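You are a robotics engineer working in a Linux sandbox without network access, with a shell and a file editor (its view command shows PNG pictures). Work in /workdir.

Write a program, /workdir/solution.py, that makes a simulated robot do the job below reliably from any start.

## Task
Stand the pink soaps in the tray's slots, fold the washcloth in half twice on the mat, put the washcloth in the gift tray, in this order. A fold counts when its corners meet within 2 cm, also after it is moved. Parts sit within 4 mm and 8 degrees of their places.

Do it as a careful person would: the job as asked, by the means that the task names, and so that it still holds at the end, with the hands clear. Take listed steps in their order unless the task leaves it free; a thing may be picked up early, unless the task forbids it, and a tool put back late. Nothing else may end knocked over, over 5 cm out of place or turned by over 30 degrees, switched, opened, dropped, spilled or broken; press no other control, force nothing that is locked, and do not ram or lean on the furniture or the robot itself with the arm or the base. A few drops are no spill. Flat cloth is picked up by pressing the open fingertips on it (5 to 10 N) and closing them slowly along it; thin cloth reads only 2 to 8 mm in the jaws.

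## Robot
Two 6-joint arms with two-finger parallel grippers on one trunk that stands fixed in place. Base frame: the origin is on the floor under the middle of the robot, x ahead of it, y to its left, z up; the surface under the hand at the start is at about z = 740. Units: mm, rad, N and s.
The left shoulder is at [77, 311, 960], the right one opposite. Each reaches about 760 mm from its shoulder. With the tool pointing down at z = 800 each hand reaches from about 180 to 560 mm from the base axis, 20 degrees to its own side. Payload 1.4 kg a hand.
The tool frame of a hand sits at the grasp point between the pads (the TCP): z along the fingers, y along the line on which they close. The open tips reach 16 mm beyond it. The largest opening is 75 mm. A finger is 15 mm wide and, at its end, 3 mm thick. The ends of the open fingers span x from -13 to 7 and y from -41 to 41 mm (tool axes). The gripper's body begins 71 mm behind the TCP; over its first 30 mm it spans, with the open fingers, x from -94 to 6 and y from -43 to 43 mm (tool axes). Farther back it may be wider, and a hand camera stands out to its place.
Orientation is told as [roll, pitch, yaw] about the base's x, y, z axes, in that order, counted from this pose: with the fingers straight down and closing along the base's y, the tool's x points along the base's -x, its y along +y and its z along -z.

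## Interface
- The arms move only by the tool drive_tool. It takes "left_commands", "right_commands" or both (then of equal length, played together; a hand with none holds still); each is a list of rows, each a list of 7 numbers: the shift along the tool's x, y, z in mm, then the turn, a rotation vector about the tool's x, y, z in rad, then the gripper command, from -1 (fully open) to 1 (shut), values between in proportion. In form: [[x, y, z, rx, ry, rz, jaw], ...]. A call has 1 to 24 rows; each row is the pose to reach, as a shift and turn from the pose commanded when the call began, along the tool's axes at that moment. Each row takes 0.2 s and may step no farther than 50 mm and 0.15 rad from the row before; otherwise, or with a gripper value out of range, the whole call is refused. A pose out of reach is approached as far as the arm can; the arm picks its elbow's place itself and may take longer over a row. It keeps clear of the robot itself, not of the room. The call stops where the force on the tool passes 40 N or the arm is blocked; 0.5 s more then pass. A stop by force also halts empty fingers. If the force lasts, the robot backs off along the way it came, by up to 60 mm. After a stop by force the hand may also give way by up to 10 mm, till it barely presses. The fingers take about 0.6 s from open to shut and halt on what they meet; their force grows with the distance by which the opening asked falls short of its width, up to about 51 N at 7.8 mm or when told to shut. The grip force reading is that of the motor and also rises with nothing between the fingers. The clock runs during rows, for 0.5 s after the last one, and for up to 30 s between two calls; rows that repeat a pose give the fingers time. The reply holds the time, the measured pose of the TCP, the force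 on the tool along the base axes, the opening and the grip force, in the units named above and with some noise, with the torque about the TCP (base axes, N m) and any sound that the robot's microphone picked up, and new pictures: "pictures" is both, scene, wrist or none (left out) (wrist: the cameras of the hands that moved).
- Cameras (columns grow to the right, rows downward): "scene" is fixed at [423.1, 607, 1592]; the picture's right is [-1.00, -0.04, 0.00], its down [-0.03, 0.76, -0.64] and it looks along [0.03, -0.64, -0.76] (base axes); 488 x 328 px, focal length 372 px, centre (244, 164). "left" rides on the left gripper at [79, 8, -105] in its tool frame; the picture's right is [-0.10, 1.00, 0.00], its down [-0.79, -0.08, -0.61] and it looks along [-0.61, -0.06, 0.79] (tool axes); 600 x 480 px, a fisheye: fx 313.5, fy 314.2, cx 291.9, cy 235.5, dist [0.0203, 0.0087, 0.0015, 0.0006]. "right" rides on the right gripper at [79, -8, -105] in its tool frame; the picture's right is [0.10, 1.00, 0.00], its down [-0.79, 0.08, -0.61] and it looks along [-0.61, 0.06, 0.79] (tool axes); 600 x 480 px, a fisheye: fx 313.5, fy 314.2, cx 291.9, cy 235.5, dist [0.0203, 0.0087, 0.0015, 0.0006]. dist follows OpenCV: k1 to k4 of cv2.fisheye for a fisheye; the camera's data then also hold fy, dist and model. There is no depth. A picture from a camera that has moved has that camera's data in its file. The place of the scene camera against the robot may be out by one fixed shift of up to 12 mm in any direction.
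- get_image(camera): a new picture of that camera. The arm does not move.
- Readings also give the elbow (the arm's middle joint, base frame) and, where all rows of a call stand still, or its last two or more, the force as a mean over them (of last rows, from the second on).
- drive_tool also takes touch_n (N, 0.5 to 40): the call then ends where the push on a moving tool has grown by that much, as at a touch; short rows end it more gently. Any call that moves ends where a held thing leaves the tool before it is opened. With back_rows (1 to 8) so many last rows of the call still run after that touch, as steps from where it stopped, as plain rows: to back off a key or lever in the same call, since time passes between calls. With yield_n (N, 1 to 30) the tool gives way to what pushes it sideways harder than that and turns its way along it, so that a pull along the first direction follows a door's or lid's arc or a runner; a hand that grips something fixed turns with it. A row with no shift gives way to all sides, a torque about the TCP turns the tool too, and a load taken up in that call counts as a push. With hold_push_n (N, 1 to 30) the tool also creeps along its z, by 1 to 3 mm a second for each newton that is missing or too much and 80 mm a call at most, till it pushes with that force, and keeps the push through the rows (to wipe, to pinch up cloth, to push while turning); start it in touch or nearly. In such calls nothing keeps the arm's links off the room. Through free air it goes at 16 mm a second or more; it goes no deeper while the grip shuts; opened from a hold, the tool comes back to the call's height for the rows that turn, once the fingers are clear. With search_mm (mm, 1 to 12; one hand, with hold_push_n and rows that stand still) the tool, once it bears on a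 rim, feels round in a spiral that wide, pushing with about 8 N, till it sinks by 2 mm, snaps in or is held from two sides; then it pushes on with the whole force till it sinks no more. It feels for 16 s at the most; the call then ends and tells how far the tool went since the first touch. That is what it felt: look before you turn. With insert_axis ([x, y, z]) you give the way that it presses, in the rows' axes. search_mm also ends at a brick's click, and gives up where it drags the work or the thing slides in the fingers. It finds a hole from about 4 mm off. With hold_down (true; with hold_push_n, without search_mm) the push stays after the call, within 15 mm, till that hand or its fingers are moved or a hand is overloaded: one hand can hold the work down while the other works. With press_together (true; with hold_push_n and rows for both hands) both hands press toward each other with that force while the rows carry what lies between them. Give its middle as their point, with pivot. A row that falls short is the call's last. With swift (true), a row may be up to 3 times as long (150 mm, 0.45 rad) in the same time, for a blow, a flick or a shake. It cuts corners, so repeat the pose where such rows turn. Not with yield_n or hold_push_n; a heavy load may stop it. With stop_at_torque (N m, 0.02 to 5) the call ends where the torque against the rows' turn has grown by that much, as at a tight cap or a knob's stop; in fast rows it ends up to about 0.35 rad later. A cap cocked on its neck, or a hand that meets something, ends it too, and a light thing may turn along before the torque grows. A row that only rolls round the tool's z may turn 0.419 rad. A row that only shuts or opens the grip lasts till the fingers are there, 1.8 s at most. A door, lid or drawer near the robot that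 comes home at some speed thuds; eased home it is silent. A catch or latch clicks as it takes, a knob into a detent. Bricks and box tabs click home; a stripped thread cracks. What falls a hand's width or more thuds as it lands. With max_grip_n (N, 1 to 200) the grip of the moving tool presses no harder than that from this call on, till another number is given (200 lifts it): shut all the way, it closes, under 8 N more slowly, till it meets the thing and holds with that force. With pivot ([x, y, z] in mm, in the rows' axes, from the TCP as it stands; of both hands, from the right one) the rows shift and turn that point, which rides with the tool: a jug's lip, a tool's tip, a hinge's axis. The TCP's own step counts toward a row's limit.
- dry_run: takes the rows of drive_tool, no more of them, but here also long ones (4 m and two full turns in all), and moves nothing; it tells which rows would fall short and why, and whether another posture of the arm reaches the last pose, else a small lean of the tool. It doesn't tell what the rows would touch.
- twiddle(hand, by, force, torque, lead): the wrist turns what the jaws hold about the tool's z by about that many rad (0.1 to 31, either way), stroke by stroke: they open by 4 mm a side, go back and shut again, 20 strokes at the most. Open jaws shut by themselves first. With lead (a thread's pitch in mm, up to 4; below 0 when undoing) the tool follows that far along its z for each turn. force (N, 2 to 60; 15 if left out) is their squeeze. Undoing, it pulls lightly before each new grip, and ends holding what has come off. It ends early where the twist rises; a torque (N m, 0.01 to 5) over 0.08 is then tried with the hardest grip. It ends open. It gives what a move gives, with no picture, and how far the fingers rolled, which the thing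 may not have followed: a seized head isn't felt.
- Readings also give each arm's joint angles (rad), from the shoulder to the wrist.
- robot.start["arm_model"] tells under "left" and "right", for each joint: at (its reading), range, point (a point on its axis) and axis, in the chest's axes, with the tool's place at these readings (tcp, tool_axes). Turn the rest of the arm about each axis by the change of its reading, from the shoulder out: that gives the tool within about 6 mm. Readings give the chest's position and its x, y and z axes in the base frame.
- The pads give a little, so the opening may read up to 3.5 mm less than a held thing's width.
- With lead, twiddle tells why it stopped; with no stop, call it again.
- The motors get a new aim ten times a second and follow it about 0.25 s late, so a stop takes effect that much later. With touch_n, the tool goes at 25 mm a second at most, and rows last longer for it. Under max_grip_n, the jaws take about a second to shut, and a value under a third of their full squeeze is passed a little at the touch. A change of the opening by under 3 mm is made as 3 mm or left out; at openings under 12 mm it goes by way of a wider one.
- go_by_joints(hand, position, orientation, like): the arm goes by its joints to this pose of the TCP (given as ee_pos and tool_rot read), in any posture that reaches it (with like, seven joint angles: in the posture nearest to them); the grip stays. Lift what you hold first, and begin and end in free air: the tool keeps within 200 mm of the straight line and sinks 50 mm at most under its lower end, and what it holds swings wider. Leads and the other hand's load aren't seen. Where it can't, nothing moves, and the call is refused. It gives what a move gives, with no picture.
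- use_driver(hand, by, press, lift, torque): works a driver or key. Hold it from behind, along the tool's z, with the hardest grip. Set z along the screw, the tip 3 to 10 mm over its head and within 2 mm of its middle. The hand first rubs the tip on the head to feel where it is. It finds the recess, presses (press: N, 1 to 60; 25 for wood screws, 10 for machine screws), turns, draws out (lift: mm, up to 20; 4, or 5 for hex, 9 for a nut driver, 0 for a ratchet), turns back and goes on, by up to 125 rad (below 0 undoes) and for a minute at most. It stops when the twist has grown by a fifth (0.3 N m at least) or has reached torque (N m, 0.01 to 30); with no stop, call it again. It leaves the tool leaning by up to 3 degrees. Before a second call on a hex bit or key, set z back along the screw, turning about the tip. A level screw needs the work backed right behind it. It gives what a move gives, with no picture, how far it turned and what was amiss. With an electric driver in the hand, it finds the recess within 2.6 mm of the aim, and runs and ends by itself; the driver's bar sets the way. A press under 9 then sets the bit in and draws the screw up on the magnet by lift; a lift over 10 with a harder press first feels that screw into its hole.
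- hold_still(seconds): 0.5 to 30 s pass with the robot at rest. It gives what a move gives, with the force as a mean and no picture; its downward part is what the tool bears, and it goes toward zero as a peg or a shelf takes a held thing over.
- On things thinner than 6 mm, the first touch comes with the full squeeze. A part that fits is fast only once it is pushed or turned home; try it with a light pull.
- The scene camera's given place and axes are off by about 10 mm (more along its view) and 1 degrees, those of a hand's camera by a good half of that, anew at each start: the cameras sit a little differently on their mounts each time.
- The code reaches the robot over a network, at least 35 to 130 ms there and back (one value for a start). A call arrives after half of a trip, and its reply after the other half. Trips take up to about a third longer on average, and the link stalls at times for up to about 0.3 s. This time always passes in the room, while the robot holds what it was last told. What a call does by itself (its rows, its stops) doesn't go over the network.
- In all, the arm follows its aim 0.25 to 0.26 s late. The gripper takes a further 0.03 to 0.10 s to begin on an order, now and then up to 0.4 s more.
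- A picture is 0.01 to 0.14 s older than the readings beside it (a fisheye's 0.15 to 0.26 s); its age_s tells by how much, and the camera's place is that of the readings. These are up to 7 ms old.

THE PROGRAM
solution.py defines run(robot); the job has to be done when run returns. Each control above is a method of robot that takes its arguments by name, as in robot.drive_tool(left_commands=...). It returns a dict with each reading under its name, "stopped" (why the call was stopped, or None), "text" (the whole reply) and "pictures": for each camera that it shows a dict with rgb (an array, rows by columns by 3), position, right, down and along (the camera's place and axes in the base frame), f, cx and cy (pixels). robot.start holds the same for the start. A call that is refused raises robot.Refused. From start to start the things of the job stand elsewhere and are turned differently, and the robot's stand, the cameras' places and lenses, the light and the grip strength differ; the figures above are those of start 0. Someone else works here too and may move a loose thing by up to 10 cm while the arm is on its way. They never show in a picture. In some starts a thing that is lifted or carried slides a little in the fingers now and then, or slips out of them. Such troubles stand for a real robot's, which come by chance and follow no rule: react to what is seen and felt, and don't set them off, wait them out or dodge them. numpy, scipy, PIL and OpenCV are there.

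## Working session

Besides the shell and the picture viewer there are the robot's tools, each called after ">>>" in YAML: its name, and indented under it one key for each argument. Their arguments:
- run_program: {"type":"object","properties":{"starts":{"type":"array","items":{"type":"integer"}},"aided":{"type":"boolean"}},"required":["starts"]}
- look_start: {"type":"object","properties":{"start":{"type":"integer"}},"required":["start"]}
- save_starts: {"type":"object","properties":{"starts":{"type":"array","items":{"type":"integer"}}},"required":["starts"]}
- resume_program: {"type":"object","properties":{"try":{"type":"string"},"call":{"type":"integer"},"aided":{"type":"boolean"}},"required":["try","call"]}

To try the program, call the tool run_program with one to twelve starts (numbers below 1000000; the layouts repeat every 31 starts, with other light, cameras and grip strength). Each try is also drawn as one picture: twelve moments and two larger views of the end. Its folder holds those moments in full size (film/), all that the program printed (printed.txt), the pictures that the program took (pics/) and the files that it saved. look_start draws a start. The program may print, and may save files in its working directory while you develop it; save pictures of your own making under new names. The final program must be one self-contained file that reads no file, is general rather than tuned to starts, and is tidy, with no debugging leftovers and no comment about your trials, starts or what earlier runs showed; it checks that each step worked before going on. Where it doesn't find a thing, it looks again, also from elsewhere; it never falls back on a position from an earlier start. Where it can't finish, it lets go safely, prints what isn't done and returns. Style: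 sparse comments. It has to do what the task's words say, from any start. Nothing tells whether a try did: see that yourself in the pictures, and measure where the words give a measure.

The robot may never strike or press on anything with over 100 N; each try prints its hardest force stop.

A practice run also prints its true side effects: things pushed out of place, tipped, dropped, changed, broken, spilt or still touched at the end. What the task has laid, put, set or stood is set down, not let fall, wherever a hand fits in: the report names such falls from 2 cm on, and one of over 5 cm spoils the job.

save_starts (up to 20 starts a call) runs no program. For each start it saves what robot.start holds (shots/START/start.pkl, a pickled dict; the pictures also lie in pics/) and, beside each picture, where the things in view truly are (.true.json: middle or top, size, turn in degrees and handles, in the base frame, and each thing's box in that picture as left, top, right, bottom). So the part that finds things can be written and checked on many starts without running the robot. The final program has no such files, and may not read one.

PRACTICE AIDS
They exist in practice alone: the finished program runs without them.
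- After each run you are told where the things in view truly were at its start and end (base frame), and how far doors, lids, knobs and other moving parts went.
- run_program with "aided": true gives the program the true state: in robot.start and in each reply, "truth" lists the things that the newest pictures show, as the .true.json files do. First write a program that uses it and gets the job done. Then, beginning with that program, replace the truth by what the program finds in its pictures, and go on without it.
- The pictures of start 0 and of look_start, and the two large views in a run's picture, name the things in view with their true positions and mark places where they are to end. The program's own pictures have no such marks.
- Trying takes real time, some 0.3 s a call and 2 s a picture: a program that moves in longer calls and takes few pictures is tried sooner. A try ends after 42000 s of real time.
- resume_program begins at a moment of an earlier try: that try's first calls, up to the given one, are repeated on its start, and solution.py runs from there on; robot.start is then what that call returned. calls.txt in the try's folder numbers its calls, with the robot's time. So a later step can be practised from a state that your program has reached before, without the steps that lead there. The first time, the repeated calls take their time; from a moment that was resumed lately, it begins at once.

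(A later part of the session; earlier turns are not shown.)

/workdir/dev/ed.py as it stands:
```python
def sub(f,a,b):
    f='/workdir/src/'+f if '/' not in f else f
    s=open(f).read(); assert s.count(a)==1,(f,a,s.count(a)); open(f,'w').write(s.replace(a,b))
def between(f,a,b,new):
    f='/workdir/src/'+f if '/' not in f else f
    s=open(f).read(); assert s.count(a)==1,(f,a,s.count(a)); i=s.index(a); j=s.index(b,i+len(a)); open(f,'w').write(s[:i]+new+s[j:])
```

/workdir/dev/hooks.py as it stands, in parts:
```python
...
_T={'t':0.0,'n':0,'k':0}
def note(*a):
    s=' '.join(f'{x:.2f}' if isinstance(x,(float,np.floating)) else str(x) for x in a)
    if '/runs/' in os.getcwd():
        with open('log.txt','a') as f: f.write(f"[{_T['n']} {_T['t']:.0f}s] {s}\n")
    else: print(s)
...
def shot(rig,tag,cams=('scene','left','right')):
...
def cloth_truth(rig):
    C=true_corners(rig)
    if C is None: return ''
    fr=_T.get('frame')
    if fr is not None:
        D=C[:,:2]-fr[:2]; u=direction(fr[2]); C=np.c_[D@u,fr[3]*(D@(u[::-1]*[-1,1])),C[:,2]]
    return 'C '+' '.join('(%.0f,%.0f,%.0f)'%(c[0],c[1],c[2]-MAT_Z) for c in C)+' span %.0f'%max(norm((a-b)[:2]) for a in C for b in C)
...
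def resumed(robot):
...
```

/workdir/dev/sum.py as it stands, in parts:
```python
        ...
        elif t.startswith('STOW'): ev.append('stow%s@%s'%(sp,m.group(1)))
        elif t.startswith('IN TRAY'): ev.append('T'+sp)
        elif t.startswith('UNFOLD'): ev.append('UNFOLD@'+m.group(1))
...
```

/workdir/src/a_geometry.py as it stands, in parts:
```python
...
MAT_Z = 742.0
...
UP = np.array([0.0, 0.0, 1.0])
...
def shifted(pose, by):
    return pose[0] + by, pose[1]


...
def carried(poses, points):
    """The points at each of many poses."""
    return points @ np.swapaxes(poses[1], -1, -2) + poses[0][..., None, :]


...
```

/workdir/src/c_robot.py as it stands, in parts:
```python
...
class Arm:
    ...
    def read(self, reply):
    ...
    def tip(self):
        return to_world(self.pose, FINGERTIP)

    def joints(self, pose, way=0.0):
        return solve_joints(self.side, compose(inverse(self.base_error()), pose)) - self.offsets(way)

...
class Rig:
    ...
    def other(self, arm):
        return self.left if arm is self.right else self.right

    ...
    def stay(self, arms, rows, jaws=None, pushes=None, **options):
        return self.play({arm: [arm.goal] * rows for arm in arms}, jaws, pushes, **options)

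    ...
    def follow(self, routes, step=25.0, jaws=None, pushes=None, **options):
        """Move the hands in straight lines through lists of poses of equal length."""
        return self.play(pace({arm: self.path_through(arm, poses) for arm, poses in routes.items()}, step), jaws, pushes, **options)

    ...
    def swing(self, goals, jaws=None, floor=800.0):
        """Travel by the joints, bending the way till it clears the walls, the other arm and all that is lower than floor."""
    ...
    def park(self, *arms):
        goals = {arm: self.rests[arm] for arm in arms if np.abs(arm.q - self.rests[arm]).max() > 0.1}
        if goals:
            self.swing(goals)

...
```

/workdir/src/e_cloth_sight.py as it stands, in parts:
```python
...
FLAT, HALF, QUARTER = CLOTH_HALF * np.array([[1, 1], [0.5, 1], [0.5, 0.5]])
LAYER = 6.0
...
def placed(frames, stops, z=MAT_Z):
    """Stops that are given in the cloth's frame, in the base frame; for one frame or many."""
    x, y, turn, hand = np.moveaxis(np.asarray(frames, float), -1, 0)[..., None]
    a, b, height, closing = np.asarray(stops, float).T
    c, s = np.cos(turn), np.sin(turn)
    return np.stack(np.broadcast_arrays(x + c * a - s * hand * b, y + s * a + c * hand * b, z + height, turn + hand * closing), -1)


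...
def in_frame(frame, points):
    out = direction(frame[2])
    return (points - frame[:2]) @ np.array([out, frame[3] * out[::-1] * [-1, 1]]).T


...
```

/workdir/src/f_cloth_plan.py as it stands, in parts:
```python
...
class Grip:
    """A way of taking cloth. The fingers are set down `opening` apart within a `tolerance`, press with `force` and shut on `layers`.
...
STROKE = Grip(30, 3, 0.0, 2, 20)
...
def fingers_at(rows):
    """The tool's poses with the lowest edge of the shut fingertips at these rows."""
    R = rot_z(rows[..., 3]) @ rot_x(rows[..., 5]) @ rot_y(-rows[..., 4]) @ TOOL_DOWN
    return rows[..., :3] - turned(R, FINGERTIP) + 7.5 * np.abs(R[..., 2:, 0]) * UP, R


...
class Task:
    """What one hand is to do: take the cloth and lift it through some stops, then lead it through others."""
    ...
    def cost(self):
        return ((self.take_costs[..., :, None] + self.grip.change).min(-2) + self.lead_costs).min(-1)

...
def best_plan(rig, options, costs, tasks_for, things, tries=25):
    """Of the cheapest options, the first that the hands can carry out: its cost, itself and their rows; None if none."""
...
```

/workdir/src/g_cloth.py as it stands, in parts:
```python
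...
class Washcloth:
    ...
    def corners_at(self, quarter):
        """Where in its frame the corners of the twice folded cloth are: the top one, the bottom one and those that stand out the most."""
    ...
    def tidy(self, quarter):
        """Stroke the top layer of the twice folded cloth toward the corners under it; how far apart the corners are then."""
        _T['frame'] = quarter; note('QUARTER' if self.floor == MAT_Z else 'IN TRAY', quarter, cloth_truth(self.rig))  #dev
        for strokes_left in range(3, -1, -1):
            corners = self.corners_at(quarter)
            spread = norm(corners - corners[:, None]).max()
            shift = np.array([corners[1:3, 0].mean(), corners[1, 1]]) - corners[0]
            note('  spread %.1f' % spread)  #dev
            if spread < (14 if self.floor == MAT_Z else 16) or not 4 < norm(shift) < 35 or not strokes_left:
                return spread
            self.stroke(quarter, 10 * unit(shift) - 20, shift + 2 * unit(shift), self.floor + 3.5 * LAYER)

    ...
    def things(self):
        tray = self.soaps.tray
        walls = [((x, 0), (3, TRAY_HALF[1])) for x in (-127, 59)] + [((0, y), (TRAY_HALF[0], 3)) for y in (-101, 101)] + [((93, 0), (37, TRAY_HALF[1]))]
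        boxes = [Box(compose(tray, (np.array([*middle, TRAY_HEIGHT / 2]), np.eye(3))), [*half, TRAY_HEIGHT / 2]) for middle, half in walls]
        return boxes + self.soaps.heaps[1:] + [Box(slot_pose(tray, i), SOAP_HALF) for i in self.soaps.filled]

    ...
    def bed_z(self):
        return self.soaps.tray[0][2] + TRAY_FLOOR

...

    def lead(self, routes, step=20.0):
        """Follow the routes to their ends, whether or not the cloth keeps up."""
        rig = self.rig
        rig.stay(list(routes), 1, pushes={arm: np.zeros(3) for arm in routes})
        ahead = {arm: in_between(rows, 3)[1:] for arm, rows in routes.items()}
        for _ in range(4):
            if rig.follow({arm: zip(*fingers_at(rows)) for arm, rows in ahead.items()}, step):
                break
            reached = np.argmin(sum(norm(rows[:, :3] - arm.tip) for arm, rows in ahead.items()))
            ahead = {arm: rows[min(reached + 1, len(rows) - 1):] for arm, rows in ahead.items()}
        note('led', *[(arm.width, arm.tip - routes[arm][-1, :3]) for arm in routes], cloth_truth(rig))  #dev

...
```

```bash
cd /workdir && grep -v "slot cover\|errors" runs/063_start26/log.txt | tail -18 | cut -c1-200
```

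```text
[61 1070s] heaps [18725, 5375]
[71 1091s] tray [ 496.24 -249.11  739.96 -122.82] 249 457 [0, 1, 2, 3]
[73 1094s] before C (-51,-62,15) (-54,-60,9) (-55,-61,50) (-50,-70,22) span 10
[73 1094s]   plan <<run_path>.Task object at 0x7f1012f09450> cost 0.00 0.00 [('right', [[-26.0, 0.0], [-26.0, 0.0]])]
[76 1101s] swept 26.79 C (-49,-88,13) (-54,-84,8) (-58,-87,35) (-46,-100,17) span 18
[78 1102s] pressed 19.72 [-2.8 -1.8  4.4] C (-50,-87,14) (-54,-84,8) (-56,-86,39) (-46,-100,17) span 18
[80 1104s] lifted C (-50,-91,14) (-53,-87,9) (-53,-93,37) (-46,-100,17) span 15
[82 1108s] later C (-50,-91,14) (-53,-87,9) (-53,-93,37) (-46,-100,17) span 15
[82 1108s]   plan <<run_path>.Task object at 0x7f1012f18fc0> cost 0.00 0.00 [('right', [[-26.0, 0.0], [-26.0, 0.0]])]
[85 1112s] swept 26.21 C (-49,-98,14) (-50,-100,8) (-45,-111,53) (-46,-101,16) span 14
[87 1114s] pressed 17.26 [0.4 0.1 4.7] C (-49,-98,14) (-50,-100,8) (-48,-107,53) (-46,-101,16) span 9
[89 1115s] lifted C (-50,-97,14) (-50,-100,8) (-42,-113,52) (-46,-101,16) span 18
[91 1119s] later C (-50,-97,14) (-50,-100,8) (-42,-113,52) (-46,-101,16) span 18
[91 1119s]   plan <<run_path>.Task object at 0x7f1012e9b410> cost 0.03 0.03 [('right', [[-26.0, 10.0], [-26.0, 10.0]])]
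[94 1124s] swept 27.05 C (-49,-97,13) (-50,-100,8) (-40,-120,55) (-46,-101,16) span 25
[96 1125s] pressed 16.69 [1.1 0.2 5.3] C (-48,-96,13) (-49,-100,8) (-40,-115,56) (-45,-100,16) span 20
[98 1127s] lifted C (-47,-96,14) (-49,-100,8) (-34,-124,51) (-43,-101,19) span 31
[100 1130s] later C (-47,-96,14) (-49,-100,8) (-34,-124,51) (-43,-101,19) span 31
```

```bash
cd /workdir && cat > exp/e36.py <<'EOF'
def run(robot):
    rig,w=resumed(robot)
    w.floor=w.bed_z(); w.folds=2
    frame=np.array([530.35,-210.97,-2.02,1.]); _T['frame']=frame
    note('before',cloth_truth(rig))
    for k,(force,x,y) in enumerate(((2,-33,-42),(3,-33,-52),(6,-33,-52),(3,-33,-60))):
        z=w.floor+3*LAYER
        stops=placed(frame,[[x,y,0,0],[x,y,0,0]],z)
        G=Grip(30,force,0.0,2,20)
        tasks=[Task(arm,G,stops[:1],stops[1:]) for arm in rig.arms]
        plan=best_plan(rig,tasks,[t.cost() for t in tasks],lambda t:[t],w.things())
        arm=plan[1].arm; a,b=zip(*fingers_at(plan[2][arm]))
        rig.swing({arm:arm.joints(shifted(a,70*UP))},{arm:G.opening})
        rig.follow({arm:[a]},10); note('down',in_frame(frame,arm.tip[:2]),arm.tip[2]-MAT_Z,cloth_truth(rig))
        rig.stay([arm],2,pushes={arm:-force*UP}); note('pressed',in_frame(frame,arm.tip[:2]),arm.tip[2]-MAT_Z,arm.force,cloth_truth(rig))
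        shot(rig,'pat%d'%k,('right',))
        rig.follow({arm:[shifted(arm.pose,70*UP)]},15,pushes={arm:np.zeros(3)}); note('lifted',cloth_truth(rig))
    rig.park(*rig.arms)
EOF
python3 dev/build.py exp/e36.py
```

```text
(no output)
```

>>> resume_program:
  try: "063_start26"
  call: 629
  aided: true

```text
start 26: the program ran to its end; ended at 1126 s after 38 calls; force stops 0; side effects: none; picture: runs/064_start26/film.png
truly, at the start (base frame, mm): gift tray middle [494.0, -243.0, 756.0], turned -122.0 degrees; guest soap middle [463.0, 246.0, 767.0], turned -98.0 degrees; guest soap middle [357.0, 230.0, 767.0], turned 68.0 degrees; guest soap middle [336.0, 327.0, 767.0], turned -16.0 degrees; guest soap middle [582.0, 283.0, 767.0], turned 157.0 degrees; washcloth middle [386.0, 25.0, 758.0], its own corners [[421.0, 41.0, 745.0], [474.0, -57.0, 745.0], [293.0, 22.0, 700.0], [391.0, 166.0, 746.0]], 44% lying open; mat top [488.0, 10.0, 742.0], turned -90.0 degrees; gift tray top [512.0, -214.0, 747.0], turned -122.0 degrees; brown mailer right front ear middle [370.0, 483.0, 741.0], turned to -0.0 degrees (shut 90.0, open 0.0); brown mailer front wall middle [369.0, 590.0, 741.0], turned to 0.0 degrees (shut 90.0, open 0.0); brown mailer right outer wall middle [447.0, 474.0, 741.0], turned to -0.0 degrees (shut 90.0, open 0.0); brown mailer right wall top middle [447.0, 443.0, 741.0], turned to -0.0 degrees (shut 90.0, open 0.0); brown mailer right inner wall middle [447.0, 413.0, 741.0], turned to -0.0 degrees (shut 90.0, open 0.0); brown mailer middle [447.0, 590.0, 741.0], turned -90.0 degrees; brown mailer left front ear middle [370.0, 697.0, 741.0], turned to -0.0 degrees (shut 90.0, open 0.0); banded soap bar middle [448.0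, 320.0, 755.0], turned -4.0 degrees
truly, at the end (base frame, mm): gift tray middle [492.0, -243.0, 757.0], turned -123.0 degrees; guest soap middle [463.0, -335.0, 772.0], turned -123.0 degrees; guest soap middle [421.0, -310.0, 772.0], turned 57.0 degrees; guest soap middle [504.0, -362.0, 772.0], turned -123.0 degrees; guest soap middle [378.0, -281.0, 772.0], turned 57.0 degrees; washcloth middle [517.0, -211.0, 761.0], its own corners [[477.0, -134.0, 756.0], [484.0, -134.0, 750.0], [483.0, -129.0, 767.0], [469.0, -133.0, 766.0]], 26% lying open; mat top [488.0, 10.0, 742.0], turned -90.0 degrees; gift tray top [511.0, -215.0, 747.0], turned -123.0 degrees; brown mailer right front ear middle [370.0, 483.0, 741.0], turned to -0.0 degrees (shut 90.0, open 0.0); banded soap bar middle [448.0, 320.0, 755.0], turned -4.0 degrees; brown mailer right inner wall middle [447.0, 413.0, 741.0], turned to -0.0 degrees (shut 90.0, open 0.0); brown mailer right wall top middle [447.0, 443.0, 741.0], turned to -0.0 degrees (shut 90.0, open 0.0); brown mailer right outer wall middle [447.0, 474.0, 741.0], turned to -0.0 degrees (shut 90.0, open 0.0); brown mailer front wall middle [369.0, 590.0, 741.0], turned to 0.0 degrees (shut 90.0, open 0.0); brown mailer middle [447.0, 590.0, 741.0], turned -90.0 degrees; brown mailer right back ear middle [525.0, 482.0, 741.0], turned to 0.0 degrees (shut 90.0, open 0.0)
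truly, parts that move: brown mailer right front ear turns from 90 (shut) to 0 (open) degrees: -0 at the start, -0 to -0 on the way, -0 at the end; brown mailer front wall turns from 90 (shut) to 0 (open) degrees: 0 at the start, 0 to 0 on the way, 0 at the end; brown mailer right outer wall turns from 90 (shut) to 0 (open) degrees: -0 at the start, -0 to -0 on the way, -0 at the end; brown mailer right wall top turns from 90 (shut) to 0 (open) degrees: -0 at the start, -0 to -0 on the way, -0 at the end; brown mailer right inner wall turns from 90 (shut) to 0 (open) degrees: -0 at the start, -0 to -0 on the way, -0 at the end; brown mailer left front ear turns from 90 (shut) to 0 (open) degrees: -0 at the start, -0 to -0 on the way, -0 at the end; brown mailer right back ear turns from 90 (shut) to 0 (open) degrees: 0 at the start, 0 to 0 on the way, 0 at the end; brown mailer right lid wing turns from 90 (shut) to 0 (open) degrees: 0 at the start, 0 to 0 on the way, 0 at the end
```

```bash
cd /workdir && grep -v "slot cover\|errors\|plan\|pat" runs/064_start26/log.txt | tail -18 | cut -c1-200
```

```text
[5 0s] before C (-51,-62,15) (-54,-60,9) (-55,-61,50) (-50,-70,22) span 10
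[8 1100s] down [-33.88 -36.26] 28.62 C (-51,-62,15) (-54,-60,8) (-58,-58,26) (-48,-70,25) span 16
[10 1101s] pressed [-32.8  -38.06] 21.13 [-6.5 -1.3  3.5] C (-50,-63,14) (-53,-62,8) (-59,-58,24) (-48,-70,25) span 16
[13 1103s] lifted C (-48,-68,14) (-51,-63,9) (-55,-64,26) (-46,-76,23) span 15
[16 1106s] down [-32.79 -50.23] 24.89 C (-48,-68,12) (-51,-63,8) (-56,-63,21) (-46,-75,23) span 16
[18 1108s] pressed [-32.69 -50.36] 19.83 [ 2.5 -0.4  3.5] C (-48,-68,10) (-51,-63,7) (-54,-64,16) (-46,-75,21) span 14
[21 1109s] lifted C (-46,-71,14) (-50,-66,9) (-54,-67,26) (-44,-79,23) span 16
[24 1113s] down [-33.26 -50.3 ] 24.81 C (-46,-71,13) (-50,-66,8) (-54,-66,23) (-44,-79,23) span 16
[26 1114s] pressed [-30.49 -50.16] 17.80 [3.3 1.1 4.4] C (-46,-72,10) (-50,-66,7) (-53,-67,17) (-43,-77,22) span 15
[29 1116s] lifted C (-43,-75,14) (-46,-69,8) (-51,-71,25) (-41,-83,24) span 16
[32 1120s] down [-32.51 -56.12] 24.94 C (-43,-75,13) (-46,-69,8) (-51,-71,23) (-41,-83,23) span 16
[34 1121s] pressed [-31.25 -56.9 ] 20.10 [-3.1 -1.5  2.8] C (-43,-75,11) (-46,-70,7) (-50,-71,19) (-40,-82,22) span 16
[37 1123s] lifted C (-43,-77,14) (-46,-71,8) (-50,-74,25) (-40,-85,24) span 15
```

```bash
cd /workdir && cat > dev/t68.py <<'EOF'
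import glob,re,sys,numpy as np
for pat in sys.argv[1:]:
  for f in sorted(glob.glob('/workdir/runs/%s*/log.txt'%pat)):
    out=[]
    for l in open(f):
        m=re.match(r'\[\d+ \d+s\] (STOW|IN TRAY|CLOTH DONE|QUARTER|patted)',l)
        if m and 'C (' in l:
            C=np.array([list(map(int,c)) for c in re.findall(r'\((-?\d+),(-?\d+),(-?\d+)\)',l)]); C=C[np.argsort(C[:,2])]
            out.append(m.group(1)[0]+' '+' '.join('%d,%d,%d'%(c[0]-C[0,0],c[1]-C[0,1],c[2]-C[0,2]) for c in C[1:]))
    if out: print(f.split('/')[-2].replace('_start','_'),' | '.join([o for o in out if o[0]!='Q'][:3]))
EOF
python3 dev/t68.py 053 054 057 058 059 062
```

```text
053_11 S 4,-9,8 2,-3,15 3,1,21 | I 1,4,5 -4,4,11 -2,5,17 | C 1,4,5 -4,4,11 -2,5,17
053_12 S 0,-9,4 0,-9,11 0,4,28 | I 3,-13,1 0,-10,9 0,5,28
053_6 S 0,-18,0 -1,-14,16 -2,-5,23 | I -13,-6,0 -15,0,13 -15,0,20 | C -13,-6,0 -15,0,13 -15,0,20
053_9 
054_21 S -2,-10,2 4,-9,9 0,5,23 | I -6,-5,2 -4,-3,8 -11,10,18 | I -6,-4,2 -4,-3,8 -11,10,18
054_22 S 2,-9,6 0,2,12 3,8,29 | I 2,-6,14 -4,0,14 -4,11,24 | C 2,-6,14 -4,0,14 -4,11,24
054_4 S -1,-13,4 6,-1,21 0,4,27 | I -7,10,5 2,4,15 -5,7,25 | C -7,10,5 2,4,15 -5,7,25
054_8 S 2,-11,5 4,-14,15 5,-3,18 | I 2,-8,5 -1,-11,13 -1,2,17 | C 2,-8,5 -1,-11,13 -1,2,17
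057_1 S 1,-8,3 -1,-10,8 2,1,25 | I -4,-7,4 -10,-6,8 -15,5,24
057_23 S 4,-14,7 -4,-12,19 -2,-2,24 | I 3,-12,2 -4,-20,11 -3,-10,20
057_25 S -13,0,4 -7,-13,13 -10,0,24 | I -11,-6,2 -4,-16,12 -13,0,22 | I -10,-6,4 0,-18,13 -8,-2,23
057_3 S -7,2,6 0,-10,10 -5,-2,24 | I -18,1,4 -16,-2,10 -24,-1,25
057_7 S 5,-6,6 2,-4,12 2,9,21 | I -1,-5,5 -4,-4,11 -4,5,22
057_9 S -7,-7,6 -5,-3,11 -4,4,22 | I -7,-9,4 -3,-6,10 -6,0,17
058_10 S -4,-3,7 -5,0,13 3,2,22 | I -2,-1,7 1,3,14 8,3,22 | S -2,-1,7 1,3,14 8,3,22
058_13 S -2,-6,7 -3,-9,13 -1,3,19 | I -2,-6,3 -6,-1,12 -6,7,27 | S -2,-6,3 -6,-1,12 -6,7,27
058_14 S 3,-7,7 2,-2,14 -3,6,25 | I 6,-8,5 8,-5,12 5,-1,26 | S 6,-8,5 8,-5,12 5,-1,26
058_16 S 3,-7,5 5,-16,13 1,0,15 | I 7,-20,3 4,-5,4 6,-15,17 | S 7,-20,3 4,-5,4 6,-15,17
059_17 S -4,-3,6 0,-15,11 0,1,17 | I -2,-12,3 -6,-4,6 -4,2,25 | S -2,-12,3 -6,-4,6 -4,2,25
059_18 S 5,-7,7 0,0,15 2,4,26 | I 2,-6,3 -1,-14,15 -1,-15,29 | S 2,-6,3 -1,-14,15 -1,-15,29
059_19 S 4,-7,12 11,-8,16 7,3,24 | I 6,-6,11 11,3,14 10,8,25 | S 6,-6,11 11,3,14 10,8,25
062_20 S 1,-10,6 4,-9,11 -3,-2,24 | I -5,-6,5 2,-3,11 -6,-4,26 | C -5,-6,5 2,-3,11 -6,-4,26
062_24 S 0,-7,8 0,-17,16 -4,-4,20 | I -5,-4,4 -6,-16,9 -14,-3,20 | C -5,-4,4 -6,-16,9 -14,-3,20
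062_26 S 7,-17,9 5,-15,20 2,1,28 | I 3,-2,6 3,-9,13 -1,0,41 | C 3,-2,6 3,-9,13 -1,0,41
062_28 S 7,-8,6 6,-6,12 -3,6,20 | I 7,-11,5 6,-10,11 1,-5,19 | C 7,-11,5 6,-10,11 1,-5,19
062_30 S -4,-7,12 -6,-2,15 -2,7,19 | I 1,-14,5 -5,-9,10 1,-9,25 | C 1,-14,5 -5,-9,10 1,-9,25
```

```bash
cd /workdir && python3 - <<'EOF'
exec(open('dev/ed.py').read())
sub('g_cloth.py','''        for strokes_left in range(3, -1, -1):
            corners = self.corners_at(quarter)
''','''        if self.floor != MAT_Z:
            self.pat(quarter)
        for strokes_left in range(3, -1, -1):
            corners = self.corners_at(quarter)
''')
sub('g_cloth.py','''    def lead(self, routes, step=20.0):''','''    def pat(self, quarter):
        """Press down the end by which the folded cloth was carried."""
        rig, stops = self.rig, placed(quarter, [[-35, -42, 0, 0]], self.floor + 3 * LAYER)
        tasks = [Task(arm, STROKE, stops, stops) for arm in rig.arms]
        plan = best_plan(rig, tasks, [task.cost() for task in tasks], lambda task: [task], self.things())
        if plan:
            arm = plan[1].arm
            pose = fingers_at(plan[2][arm][0])
            rig.park(rig.other(arm))
            rig.swing({arm: arm.joints(shifted(pose, 70 * UP))}, {arm: STROKE.opening})
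            rig.follow({arm: [pose]}, 10, pushes={arm: -2 * UP})
            rig.follow({arm: [shifted(arm.pose, 70 * UP)]}, 15, pushes={arm: np.zeros(3)})
            note('patted', cloth_truth(rig))  #dev

    def lead(self, routes, step=20.0):''')
EOF
sed -i "s/elif t.startswith('IN TRAY'): ev.append('T'+sp)/elif t.startswith('IN TRAY'): ev.append('T'+sp)\n        elif t.startswith('patted'): ev.append('P'+sp)/" dev/sum.py
python3 dev/build.py dev
```

```text
(no output)
```

>>> run_program:
  starts: [46,57,33,43,89,60]
  aided: true

```text
start 46: the program ran to its end; ended at 1013 s after 507 calls; force stops 0; side effects: none; picture: runs/065_start46/film.png
truly, at the start (base frame, mm): gift tray middle [622.0, -127.0, 756.0], turned 52.0 degrees; guest soap middle [288.0, 223.0, 767.0], turned 139.0 degrees; guest soap middle [364.0, 247.0, 767.0], turned -144.0 degrees; guest soap middle [572.0, 256.0, 767.0], turned -2.0 degrees; guest soap middle [450.0, 233.0, 767.0], turned 148.0 degrees; washcloth middle [341.0, 23.0, 760.0], its own corners [[354.0, 25.0, 745.0], [429.0, -59.0, 745.0], [221.0, 30.0, 745.0], [346.0, 162.0, 746.0]], 40% lying open; mat top [388.0, 10.0, 742.0], turned -90.0 degrees; gift tray top [601.0, -154.0, 747.0], turned 52.0 degrees; banded soap bar middle [348.0, 320.0, 755.0], turned -4.0 degrees; brown mailer right inner wall middle [347.0, 413.0, 741.0], turned to -0.0 degrees (shut 90.0, open 0.0); brown mailer right wall top middle [347.0, 443.0, 741.0], turned to -0.0 degrees (shut 90.0, open 0.0); brown mailer right outer wall middle [347.0, 474.0, 741.0], turned to -0.0 degrees (shut 90.0, open 0.0); brown mailer right front ear middle [270.0, 483.0, 741.0], turned to -0.0 degrees (shut 90.0, open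 0.0); brown mailer right back ear middle [425.0, 483.0, 741.0], turned to 0.0 degrees (shut 90.0, open 0.0); brown mailer right lid wing middle [504.0, 493.0, 741.0], turned to 0.0 degrees (shut 90.0, open 0.0); brown mailer middle [347.0, 590.0, 741.0], turned -90.0 degrees
truly, at the end (base frame, mm): gift tray middle [600.0, -163.0, 757.0], turned 34.0 degrees; guest soap middle [358.0, 175.0, 756.0], turned 166.0 degrees; guest soap middle [720.0, -171.0, 772.0], turned -146.0 degrees; guest soap middle [691.0, -130.0, 773.0], turned 180.0 degrees; guest soap middle [662.0, -90.0, 773.0], turned 180.0 degrees; washcloth middle [341.0, 23.0, 760.0], its own corners [[354.0, 25.0, 745.0], [429.0, -59.0, 745.0], [221.0, 30.0, 745.0], [346.0, 162.0, 744.0]], 40% lying open; mat top [388.0, 10.0, 742.0], turned -90.0 degrees; gift tray top [572.0, -183.0, 747.0], turned 34.0 degrees; banded soap bar middle [348.0, 320.0, 755.0], turned -4.0 degrees; brown mailer right inner wall middle [347.0, 413.0, 741.0], turned to -0.0 degrees (shut 90.0, open 0.0); brown mailer right wall top middle [347.0, 443.0, 741.0], turned to -0.0 degrees (shut 90.0, open 0.0); brown mailer right outer wall middle [347.0, 474.0, 741.0], turned to -0.0 degrees (shut 90.0, open 0.0); brown mailer right back ear middle [425.0, 483.0, 741.0], turned to 0.0 degrees (shut 90.0, open 0.0); brown mailer middle [347.0, 590.0, 741.0], turned -90.0 degrees; brown mailer back wall middle [426.0, 590.0, 741.0], turned to -0.0 degrees (shut 90.0, open 0.0); brown mailer right lid wing middle [504.0, 493.0, 741.0], turned to 0.0 degrees (shut 90.0, open 0.0)
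truly, parts that move: brown mailer right inner wall turns from 90 (shut) to 0 (open) degrees: -0 at the start, -0 to -0 on the way, -0 at the end; brown mailer right wall top turns from 90 (shut) to 0 (open) degrees: -0 at the start, -0 to -0 on the way, -0 at the end; brown mailer right outer wall turns from 90 (shut) to 0 (open) degrees: -0 at the start, -0 to -0 on the way, -0 at the end; brown mailer right front ear turns from 90 (shut) to 0 (open) degrees: -0 at the start, -0 to -0 on the way, -0 at the end; brown mailer right back ear turns from 90 (shut) to 0 (open) degrees: 0 at the start, 0 to 0 on the way, 0 at the end; brown mailer right lid wing turns from 90 (shut) to 0 (open) degrees: 0 at the start, 0 to 0 on the way, 0 at the end; brown mailer front wall turns from 90 (shut) to 0 (open) degrees: 0 at the start, 0 to 0 on the way, 0 at the end; brown mailer back wall turns from 90 (shut) to 0 (open) degrees: -0 at the start, -0 to -0 on the way, -0 at the end
Not done: standing the soaps in the slots, folding the washcloth, laying it in the tray (no soap can be brought to the slots that are still empty).

start 57: the program ran to its end; ended at 731 s after 419 calls; force stops 0; side effects: none; picture: runs/065_start57/film.png
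truly, at the start (base frame, mm): gift tray middle [494.0, -243.0, 756.0], turned -122.0 degrees; guest soap middle [463.0, 246.0, 767.0], turned -98.0 degrees; guest soap middle [357.0, 230.0, 767.0], turned 68.0 degrees; guest soap middle [336.0, 327.0, 767.0], turned -16.0 degrees; guest soap middle [582.0, 283.0, 767.0], turned 157.0 degrees; washcloth middle [386.0, 25.0, 758.0], its own corners [[421.0, 41.0, 745.0], [474.0, -57.0, 745.0], [293.0, 22.0, 700.0], [391.0, 166.0, 746.0]], 44% lying open; mat top [488.0, 10.0, 742.0], turned -90.0 degrees; gift tray top [512.0, -214.0, 747.0], turned -122.0 degrees; brown mailer right front ear middle [370.0, 483.0, 741.0], turned to -0.0 degrees (shut 90.0, open 0.0); brown mailer front wall middle [369.0, 590.0, 741.0], turned to 0.0 degrees (shut 90.0, open 0.0); brown mailer right outer wall middle [447.0, 474.0, 741.0], turned to -0.0 degrees (shut 90.0, open 0.0); brown mailer right wall top middle [447.0, 443.0, 741.0], turned to -0.0 degrees (shut 90.0, open 0.0); brown mailer right inner wall middle [447.0, 413.0, 741.0], turned to -0.0 degrees (shut 90.0, open 0.0); brown mailer middle [447.0, 590.0, 741.0], turned -90.0 degrees; brown mailer left front ear middle [370.0, 697.0, 741.0], turned to -0.0 degrees (shut 90.0, open 0.0); banded soap bar middle [448.0, 320.0, 755.0], turned -4.0 degrees
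truly, at the end (base frame, mm): gift tray middle [494.0, -243.0, 757.0], turned -122.0 degrees; guest soap middle [507.0, -362.0, 772.0], turned -122.0 degrees; guest soap middle [464.0, -336.0, 772.0], turned 58.0 degrees; guest soap middle [422.0, -310.0, 772.0], turned 59.0 degrees; guest soap middle [380.0, -282.0, 772.0], turned -122.0 degrees; washcloth middle [512.0, -202.0, 759.0], its own corners [[429.0, -241.0, 761.0], [427.0, -242.0, 755.0], [429.0, -231.0, 749.0], [435.0, -239.0, 767.0]], 27% lying open; mat top [488.0, 10.0, 742.0], turned -90.0 degrees; gift tray top [512.0, -214.0, 747.0], turned -122.0 degrees; brown mailer right front ear middle [370.0, 483.0, 741.0], turned to -0.0 degrees (shut 90.0, open 0.0); banded soap bar middle [448.0, 320.0, 755.0], turned -4.0 degrees; brown mailer right inner wall middle [447.0, 413.0, 741.0], turned to -0.0 degrees (shut 90.0, open 0.0); brown mailer right wall top middle [447.0, 443.0, 741.0], turned to -0.0 degrees (shut 90.0, open 0.0); brown mailer right outer wall middle [447.0, 474.0, 741.0], turned to -0.0 degrees (shut 90.0, open 0.0); brown mailer front wall middle [369.0, 590.0, 741.0], turned to 0.0 degrees (shut 90.0, open 0.0); brown mailer middle [447.0, 590.0, 741.0], turned -90.0 degrees; brown mailer right back ear middle [525.0, 482.0, 741.0], turned to 0.0 degrees (shut 90.0, open 0.0)
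truly, parts that move: brown mailer right front ear turns from 90 (shut) to 0 (open) degrees: -0 at the start, -0 to -0 on the way, -0 at the end; brown mailer front wall turns from 90 (shut) to 0 (open) degrees: 0 at the start, 0 to 0 on the way, 0 at the end; brown mailer right outer wall turns from 90 (shut) to 0 (open) degrees: -0 at the start, -0 to -0 on the way, -0 at the end; brown mailer right wall top turns from 90 (shut) to 0 (open) degrees: -0 at the start, -0 to -0 on the way, -0 at the end; brown mailer right inner wall turns from 90 (shut) to 0 (open) degrees: -0 at the start, -0 to -0 on the way, -0 at the end; brown mailer left front ear turns from 90 (shut) to 0 (open) degrees: -0 at the start, -0 to -0 on the way, -0 at the end; brown mailer right back ear turns from 90 (shut) to 0 (open) degrees: 0 at the start, 0 to 0 on the way, 0 at the end; brown mailer right lid wing turns from 90 (shut) to 0 (open) degrees: 0 at the start, 0 to 0 on the way, 0 at the end
Done.

start 33: the program ran to its end; ended at 1317 s after 705 calls; force stops 0; side effects: none; picture: runs/065_start33/film.png
truly, at the start (base frame, mm): gift tray middle [484.0, -312.0, 756.0], turned -12.0 degrees; guest soap middle [293.0, 177.0, 767.0], turned -174.0 degrees; guest soap middle [415.0, 162.0, 767.0], turned -81.0 degrees; guest soap middle [294.0, 249.0, 767.0], turned -110.0 degrees; guest soap middle [509.0, 208.0, 767.0], turned 149.0 degrees; washcloth middle [391.0, -27.0, 760.0], its own corners [[404.0, -25.0, 745.0], [479.0, -109.0, 745.0], [271.0, -20.0, 745.0], [396.0, 112.0, 746.0]], 40% lying open; mat top [438.0, -40.0, 742.0], turned -90.0 degrees; gift tray top [451.0, -305.0, 746.0], turned -12.0 degrees; banded soap bar middle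 [398.0, 270.0, 755.0], turned -4.0 degrees; brown mailer right inner wall middle [397.0, 363.0, 741.0], turned to -0.0 degrees (shut 90.0, open 0.0); brown mailer right wall top middle [397.0, 393.0, 741.0], turned to -0.0 degrees (shut 90.0, open 0.0); brown mailer right front ear middle [319.0, 433.0, 741.0], turned to -0.0 degrees (shut 90.0, open 0.0); brown mailer right outer wall middle [397.0, 424.0, 741.0], turned to -0.0 degrees (shut 90.0, open 0.0); brown mailer right back ear middle [475.0, 433.0, 741.0], turned to 0.0 degrees (shut 90.0, open 0.0)
truly, at the end (base frame, mm): gift tray middle [484.0, -313.0, 756.0], turned -12.0 degrees; guest soap middle [560.0, -405.0, 772.0], turned -89.0 degrees; guest soap middle [591.0, -259.0, 774.0], turned 168.0 degrees; guest soap middle [580.0, -307.0, 773.0], turned 91.0 degrees; guest soap middle [570.0, -355.0, 773.0], turned -11.0 degrees; washcloth middle [453.0, -286.0, 761.0], its own corners [[393.0, -355.0, 761.0], [393.0, -355.0, 755.0], [398.0, -348.0, 749.0], [396.0, -354.0, 769.0]], 24% lying open; mat top [438.0, -40.0, 742.0], turned -90.0 degrees; gift tray top [451.0, -306.0, 746.0], turned -12.0 degrees; brown mailer right front ear middle [319.0, 433.0, 741.0], turned to -0.0 degrees (shut 90.0, open 0.0); brown mailer right wall top middle [397.0, 393.0, 741.0], turned to -0.0 degrees (shut 90.0, open 0.0); brown mailer right outer wall middle [397.0, 424.0, 741.0], turned to -0.0 degrees (shut 90.0, open 0.0); brown mailer right inner wall middle [397.0, 363.0, 741.0], turned to -0.0 degrees (shut 90.0, open 0.0); brown mailer front wall middle [318.0, 540.0, 741.0], turned to 0.0 degrees (shut 90.0, open 0.0); banded soap bar middle [398.0, 270.0, 755.0], turned -4.0 degrees; brown mailer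 middle [397.0, 540.0, 741.0], turned -90.0 degrees; brown mailer right back ear middle [475.0, 433.0, 741.0], turned to 0.0 degrees (shut 90.0, open 0.0)
truly, parts that move: brown mailer right inner wall turns from 90 (shut) to 0 (open) degrees: -0 at the start, -0 to -0 on the way, -0 at the end; brown mailer right wall top turns from 90 (shut) to 0 (open) degrees: -0 at the start, -0 to -0 on the way, -0 at the end; brown mailer right front ear turns from 90 (shut) to 0 (open) degrees: -0 at the start, -0 to -0 on the way, -0 at the end; brown mailer right outer wall turns from 90 (shut) to 0 (open) degrees: -0 at the start, -0 to -0 on the way, -0 at the end; brown mailer right back ear turns from 90 (shut) to 0 (open) degrees: 0 at the start, 0 to 0 on the way, 0 at the end; brown mailer front wall turns from 90 (shut) to 0 (open) degrees: 0 at the start, 0 to 0 on the way, 0 at the end; brown mailer right lid wing turns from 90 (shut) to 0 (open) degrees: 0 at the start, 0 to 0 on the way, 0 at the end; brown mailer back wall turns from 90 (shut) to 0 (open) degrees: -0 at the start, -0 to -0 on the way, -0 at the end
Done.

start 43: the program ran to its end; ended at 1013 s after 567 calls; force stops 0; side effects: none; picture: runs/065_start43/film.png
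truly, at the start (base frame, mm): gift tray middle [486.0, -245.0, 756.0], turned -56.0 degrees; guest soap middle [476.0, 224.0, 767.0], turned -62.0 degrees; guest soap middle [287.0, 260.0, 767.0], turned -153.0 degrees; guest soap middle [384.0, 237.0, 767.0], turned 102.0 degrees; guest soap middle [602.0, 255.0, 767.0], turned -176.0 degrees; washcloth middle [353.0, 13.0, 761.0], its own corners [[392.0, 31.0, 745.0], [428.0, -75.0, 745.0], [241.0, 7.0, 744.0], [354.0, 163.0, 746.0]], 37% lying open; mat top [438.0, 10.0, 742.0], turned -90.0 degrees; gift tray top [468.0, -217.0, 747.0], turned -56.0 degrees; banded soap bar middle [398.0, 320.0, 755.0], turned -4.0 degrees; brown mailer right inner wall middle [397.0, 413.0, 741.0], turned to -0.0 degrees (shut 90.0, open 0.0); brown mailer right wall top middle [397.0, 443.0, 741.0], turned to -0.0 degrees (shut 90.0, open 0.0); brown mailer right front ear middle [320.0, 483.0, 741.0], turned to -0.0 degrees (shut 90.0, open 0.0); brown mailer right outer wall middle [397.0, 474.0, 741.0], turned to -0.0 degrees (shut 90.0, open 0.0); brown mailer right back ear middle [475.0, 483.0, 741.0], turned to 0.0 degrees (shut 90.0, open 0.0)
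truly, at the end (base frame, mm): gift tray middle [486.0, -245.0, 757.0], turned -56.0 degrees; guest soap middle [558.0, -310.0, 772.0], turned -56.0 degrees; guest soap middle [517.0, -338.0, 772.0], turned 123.0 degrees; guest soap middle [600.0, -282.0, 772.0], turned -56.0 degrees; guest soap middle [475.0, -365.0, 772.0], turned -56.0 degrees; washcloth middle [471.0, -206.0, 760.0], its own corners [[386.0, -208.0, 770.0], [376.0, -213.0, 755.0], [379.0, -208.0, 751.0], [399.0, -193.0, 751.0]], 26% lying open; mat top [438.0, 10.0, 742.0], turned -90.0 degrees; gift tray top [467.0, -217.0, 747.0], turned -56.0 degrees; brown mailer right front ear middle [320.0, 483.0, 741.0], turned to -0.0 degrees (shut 90.0, open 0.0); banded soap bar middle [398.0, 320.0, 755.0], turned -4.0 degrees; brown mailer right inner wall middle [397.0, 413.0, 741.0], turned to -0.0 degrees (shut 90.0, open 0.0); brown mailer right wall top middle [397.0, 443.0, 741.0], turned to -0.0 degrees (shut 90.0, open 0.0); brown mailer right outer wall middle [397.0, 474.0, 741.0], turned to -0.0 degrees (shut 90.0, open 0.0); brown mailer front wall middle [319.0, 590.0, 741.0], turned to 0.0 degrees (shut 90.0, open 0.0); brown mailer right back ear middle [475.0, 483.0, 741.0], turned to 0.0 degrees (shut 90.0, open 0.0); brown mailer middle [397.0, 590.0, 741.0], turned -90.0 degrees
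truly, parts that move: brown mailer right inner wall turns from 90 (shut) to 0 (open) degrees: -0 at the start, -0 to -0 on the way, -0 at the end; brown mailer right wall top turns from 90 (shut) to 0 (open) degrees: -0 at the start, -0 to -0 on the way, -0 at the end; brown mailer right front ear turns from 90 (shut) to 0 (open) degrees: -0 at the start, -0 to -0 on the way, -0 at the end; brown mailer right outer wall turns from 90 (shut) to 0 (open) degrees: -0 at the start, -0 to -0 on the way, -0 at the end; brown mailer right back ear turns from 90 (shut) to 0 (open) degrees: 0 at the start, 0 to 0 on the way, 0 at the end; brown mailer front wall turns from 90 (shut) to 0 (open) degrees: 0 at the start, 0 to 0 on the way, 0 at the end; brown mailer right lid wing turns from 90 (shut) to 0 (open) degrees: 0 at the start, 0 to 0 on the way, 0 at the end; brown mailer back wall turns from 90 (shut) to 0 (open) degrees: -0 at the start, -0 to -0 on the way, -0 at the end
Done.

start 89: the program ran to its end; ended at 1145 s after 612 calls; force stops 0; side effects: none; picture: runs/065_start89/film.png
truly, at the start (base frame, mm): gift tray middle [468.0, -312.0, 755.0], turned -8.0 degrees; guest soap middle [250.0, 278.0, 767.0], turned 0.0 degrees; guest soap middle [339.0, 241.0, 767.0], turned -79.0 degrees; guest soap middle [621.0, 240.0, 767.0], turned 152.0 degrees; guest soap middle [461.0, 297.0, 767.0], turned -15.0 degrees; washcloth middle [390.0, 27.0, 761.0], its own corners [[401.0, 19.0, 745.0], [488.0, -50.0, 745.0], [261.0, -7.0, 747.0], [361.0, 160.0, 746.0]], 40% lying open; mat top [388.0, 10.0, 742.0], turned -90.0 degrees; gift tray top [435.0, -307.0, 745.0], turned -8.0 degrees; brown mailer right front ear middle [270.0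, 483.0, 741.0], turned to -0.0 degrees (shut 90.0, open 0.0); brown mailer right outer wall middle [347.0, 474.0, 741.0], turned to -0.0 degrees (shut 90.0, open 0.0); brown mailer right wall top middle [347.0, 443.0, 741.0], turned to -0.0 degrees (shut 90.0, open 0.0); brown mailer right inner wall middle [347.0, 413.0, 741.0], turned to -0.0 degrees (shut 90.0, open 0.0); brown mailer front wall middle [269.0, 590.0, 741.0], turned to 0.0 degrees (shut 90.0, open 0.0); brown mailer middle [347.0, 590.0, 741.0], turned -90.0 degrees; banded soap bar middle [348.0, 320.0, 755.0], turned -4.0 degrees; brown mailer right back ear middle [425.0, 483.0, 741.0], turned to 0.0 degrees (shut 90.0, open 0.0)
truly, at the end (base frame, mm): gift tray middle [466.0, -311.0, 755.0], turned -8.0 degrees; guest soap middle [548.0, -398.0, 772.0], turned -8.0 degrees; guest soap middle [569.0, -250.0, 772.0], turned 172.0 degrees; guest soap middle [555.0, -348.0, 772.0], turned -8.0 degrees; guest soap middle [562.0, -300.0, 772.0], turned 172.0 degrees; washcloth middle [444.0, -306.0, 758.0], its own corners [[385.0, -237.0, 753.0], [396.0, -235.0, 748.0], [388.0, -238.0, 769.0], [377.0, -238.0, 760.0]], 26% lying open; mat top [388.0, 10.0, 742.0], turned -90.0 degrees; gift tray top [433.0, -306.0, 745.0], turned -8.0 degrees; banded soap bar middle [348.0, 320.0, 755.0], turned -4.0 degrees; brown mailer right front ear middle [270.0, 483.0, 741.0], turned to -0.0 degrees (shut 90.0, open 0.0); brown mailer right inner wall middle [347.0, 413.0, 741.0], turned to -0.0 degrees (shut 90.0, open 0.0); brown mailer right wall top middle [347.0, 443.0, 741.0], turned to -0.0 degrees (shut 90.0, open 0.0); brown mailer right outer wall middle [347.0, 474.0, 741.0], turned to -0.0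 degrees (shut 90.0, open 0.0); brown mailer right back ear middle [425.0, 483.0, 741.0], turned to 0.0 degrees (shut 90.0, open 0.0); brown mailer front wall middle [269.0, 590.0, 741.0], turned to 0.0 degrees (shut 90.0, open 0.0); brown mailer middle [347.0, 590.0, 741.0], turned -90.0 degrees
truly, parts that move: brown mailer right front ear turns from 90 (shut) to 0 (open) degrees: -0 at the start, -0 to -0 on the way, -0 at the end; brown mailer right outer wall turns from 90 (shut) to 0 (open) degrees: -0 at the start, -0 to -0 on the way, -0 at the end; brown mailer right wall top turns from 90 (shut) to 0 (open) degrees: -0 at the start, -0 to -0 on the way, -0 at the end; brown mailer right inner wall turns from 90 (shut) to 0 (open) degrees: -0 at the start, -0 to -0 on the way, -0 at the end; brown mailer front wall turns from 90 (shut) to 0 (open) degrees: 0 at the start, 0 to 0 on the way, 0 at the end; brown mailer right back ear turns from 90 (shut) to 0 (open) degrees: 0 at the start, 0 to 0 on the way, 0 at the end; brown mailer right lid wing turns from 90 (shut) to 0 (open) degrees: 0 at the start, 0 to 0 on the way, 0 at the end; brown mailer back wall turns from 90 (shut) to 0 (open) degrees: -0 at the start, -0 to -0 on the way, -0 at the end
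Done.

start 60: the program ran to its end; ended at 806 s after 458 calls; force stops 0; side effects: none; picture: runs/065_start60/film.png
truly, at the start (base frame, mm): gift tray middle [432.0, -308.0, 755.0], turned -83.0 degrees; guest soap middle [366.0, 247.0, 767.0], turned -25.0 degrees; guest soap middle [476.0, 246.0, 767.0], turned -93.0 degrees; guest soap middle [563.0, 222.0, 767.0], turned 89.0 degrees; guest soap middle [741.0, 106.0, 767.0], turned -39.0 degrees; washcloth middle [407.0, 7.0, 761.0], its own corners [[420.0, 1.0, 745.0], [508.0, -66.0, 745.0], [276.0, -38.0, 736.0], [383.0, 137.0, 746.0]], 40% lying open; mat top [488.0, 10.0, 742.0], turned -90.0 degrees; gift tray top [428.0, -274.0, 745.0], turned -83.0 degrees; brown mailer right front ear middle [370.0, 483.0, 741.0], turned to -0.0 degrees (shut 90.0, open 0.0); brown mailer front wall middle [369.0, 590.0, 741.0], turned to 0.0 degrees (shut 90.0, open 0.0); brown mailer right outer wall middle [447.0, 474.0, 741.0], turned to -0.0 degrees (shut 90.0, open 0.0); brown mailer right wall top middle [447.0, 443.0, 741.0], turned to -0.0 degrees (shut 90.0, open 0.0); brown mailer right inner wall middle [447.0, 413.0, 741.0], turned to -0.0 degrees (shut 90.0, open 0.0); banded soap bar middle [448.0, 320.0, 755.0], turned -4.0 degrees; brown mailer middle [447.0, 590.0, 741.0], turned -90.0 degrees; brown mailer left front ear middle [370.0, 697.0, 741.0], turned to -0.0 degrees (shut 90.0, open 0.0)
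truly, at the end (base frame, mm): gift tray middle [427.0, -307.0, 755.0], turned -84.0 degrees; guest soap middle [512.0, -392.0, 772.0], turned -84.0 degrees; guest soap middle [461.0, -397.0, 772.0], turned -84.0 degrees; guest soap middle [411.0, -403.0, 772.0], turned -84.0 degrees; guest soap middle [362.0, -408.0, 772.0], turned -84.0 degrees; washcloth middle [427.0, -265.0, 759.0], its own corners [[351.0, -223.0, 750.0], [361.0, -217.0, 748.0], [351.0, -222.0, 765.0], [338.0, -226.0, 755.0]], 26% lying open; mat top [488.0, 10.0, 742.0], turned -90.0 degrees; gift tray top [424.0, -273.0, 745.0], turned -84.0 degrees; brown mailer right front ear middle [370.0, 483.0, 741.0], turned to -0.0 degrees (shut 90.0, open 0.0); banded soap bar middle [448.0, 320.0, 755.0], turned -4.0 degrees; brown mailer right inner wall middle [447.0, 413.0, 741.0], turned to -0.0 degrees (shut 90.0, open 0.0); brown mailer right wall top middle [447.0, 443.0, 741.0], turned to -0.0 degrees (shut 90.0, open 0.0); brown mailer right outer wall middle [447.0, 474.0, 741.0], turned to -0.0 degrees (shut 90.0, open 0.0); brown mailer front wall middle [369.0, 590.0, 741.0], turned to 0.0 degrees (shut 90.0, open 0.0); brown mailer middle [447.0, 590.0, 741.0], turned -90.0 degrees; brown mailer right back ear middle [525.0, 482.0, 741.0], turned to 0.0 degrees (shut 90.0, open 0.0)
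truly, parts that move: brown mailer right front ear turns from 90 (shut) to 0 (open) degrees: -0 at the start, -0 to -0 on the way, -0 at the end; brown mailer front wall turns from 90 (shut) to 0 (open) degrees: 0 at the start, 0 to 0 on the way, 0 at the end; brown mailer right outer wall turns from 90 (shut) to 0 (open) degrees: -0 at the start, -0 to -0 on the way, -0 at the end; brown mailer right wall top turns from 90 (shut) to 0 (open) degrees: -0 at the start, -0 to -0 on the way, -0 at the end; brown mailer right inner wall turns from 90 (shut) to 0 (open) degrees: -0 at the start, -0 to -0 on the way, -0 at the end; brown mailer left front ear turns from 90 (shut) to 0 (open) degrees: -0 at the start, -0 to -0 on the way, -0 at the end; brown mailer right back ear turns from 90 (shut) to 0 (open) degrees: 0 at the start, 0 to 0 on the way, 0 at the end; brown mailer right lid wing turns from 90 (shut) to 0 (open) degrees: 0 at the start, 0 to 0 on the way, 0 at the end
Done.
```

```bash
cd /workdir && python3 dev/sum.py 065 | cut -c1-420; python3 dev/t68.py 065
```

```text
065_33 ! <the tray is no longer where it was>x3 ! <the tray is no longer where it was> ! <the tray is no longer where it was> ! <the tray is no longer where it was> !x5 <a place is out of the right arm's reac> !x2 <a soap slipped out of the fingers> ! <a soap slipped out of the fingers> soaps@471/917s S F1@508 ! ~x4 F2 Q11 (12.9) stow11@672 T9 P9 (5.5) DONE 9 z[7, 13, 19, 27]
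065_43 <a soap is no longer where it was>x2 soaps@239/451s S JAMMED 2. Sx2 !x2 S F1@359 ! ~x4 F2 Q11 (12.6) stow11@535 T26 P30 (11.3) DONE 30 z[9, 9, 13, 28]
065_46 DRAW TRAY <a place is out of the right arm's reac> DRAW TRAY ! <a soap slipped out of the fingers> ! <a soap slipped out of the fingers> ! <a soap slipped out of the fingers> ! <a soap slipped out of the fingers> ! <a soap slipped out of the fingers> ! <a soap slipped out of the fingers> ! <a soap slipped out of the fingers> ! <a soap slipped out of the fingers> TROUBLE no soap can be brought to the slots that
065_57 soaps@200/358s Sx2 F1@260 ! ~x2 F2 Q11 (11.3) stow11@387 T11 P11 (7.0) DONE 11 z[7, 13, 19, 25]
065_60 <the tray is no longer where it was> soaps@261/478s Sx2 F1@321 !x2 ~ F2 Q15 (16.6) ~ (17.1) stow16@425 T21 P25 (13.1) DONE 25 z[6, 8, 13, 23]
065_89 ! <a soap slipped out of the fingers> <the tray is no longer where it was> soaps@274/520s Sx6 F1@444 ! ~x3 F2 Q12 (10.5) stow12@580 T18 P19 (9.6) DONE 19 z[6, 11, 18, 27]
065_33 S -6,-6,5 -6,-3,11 -3,4,22 | I -5,-5,5 -5,-7,14 -1,-6,31 | p -5,-7,6 -5,-7,12 -2,-6,20
065_43 S -2,-8,9 -1,-9,17 5,0,23 | I -1,-23,0 -1,-26,4 1,-18,26 | p -2,-25,0 0,-30,4 3,-19,19
065_57 S -3,-4,11 -1,-5,24 -1,6,25 | I 2,-11,6 3,-9,12 8,-6,19 | p 2,-11,6 4,-9,12 8,-5,18
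065_60 S 3,-4,7 1,-13,18 2,3,21 | I 2,-10,2 -1,-21,4 1,-10,20 | p 2,-11,2 1,-24,7 1,-11,17
065_89 S 3,-9,5 -1,-6,20 -2,3,22 | I 3,-10,4 5,-18,11 3,-6,21 | p 3,-11,5 5,-19,12 3,-8,21
```

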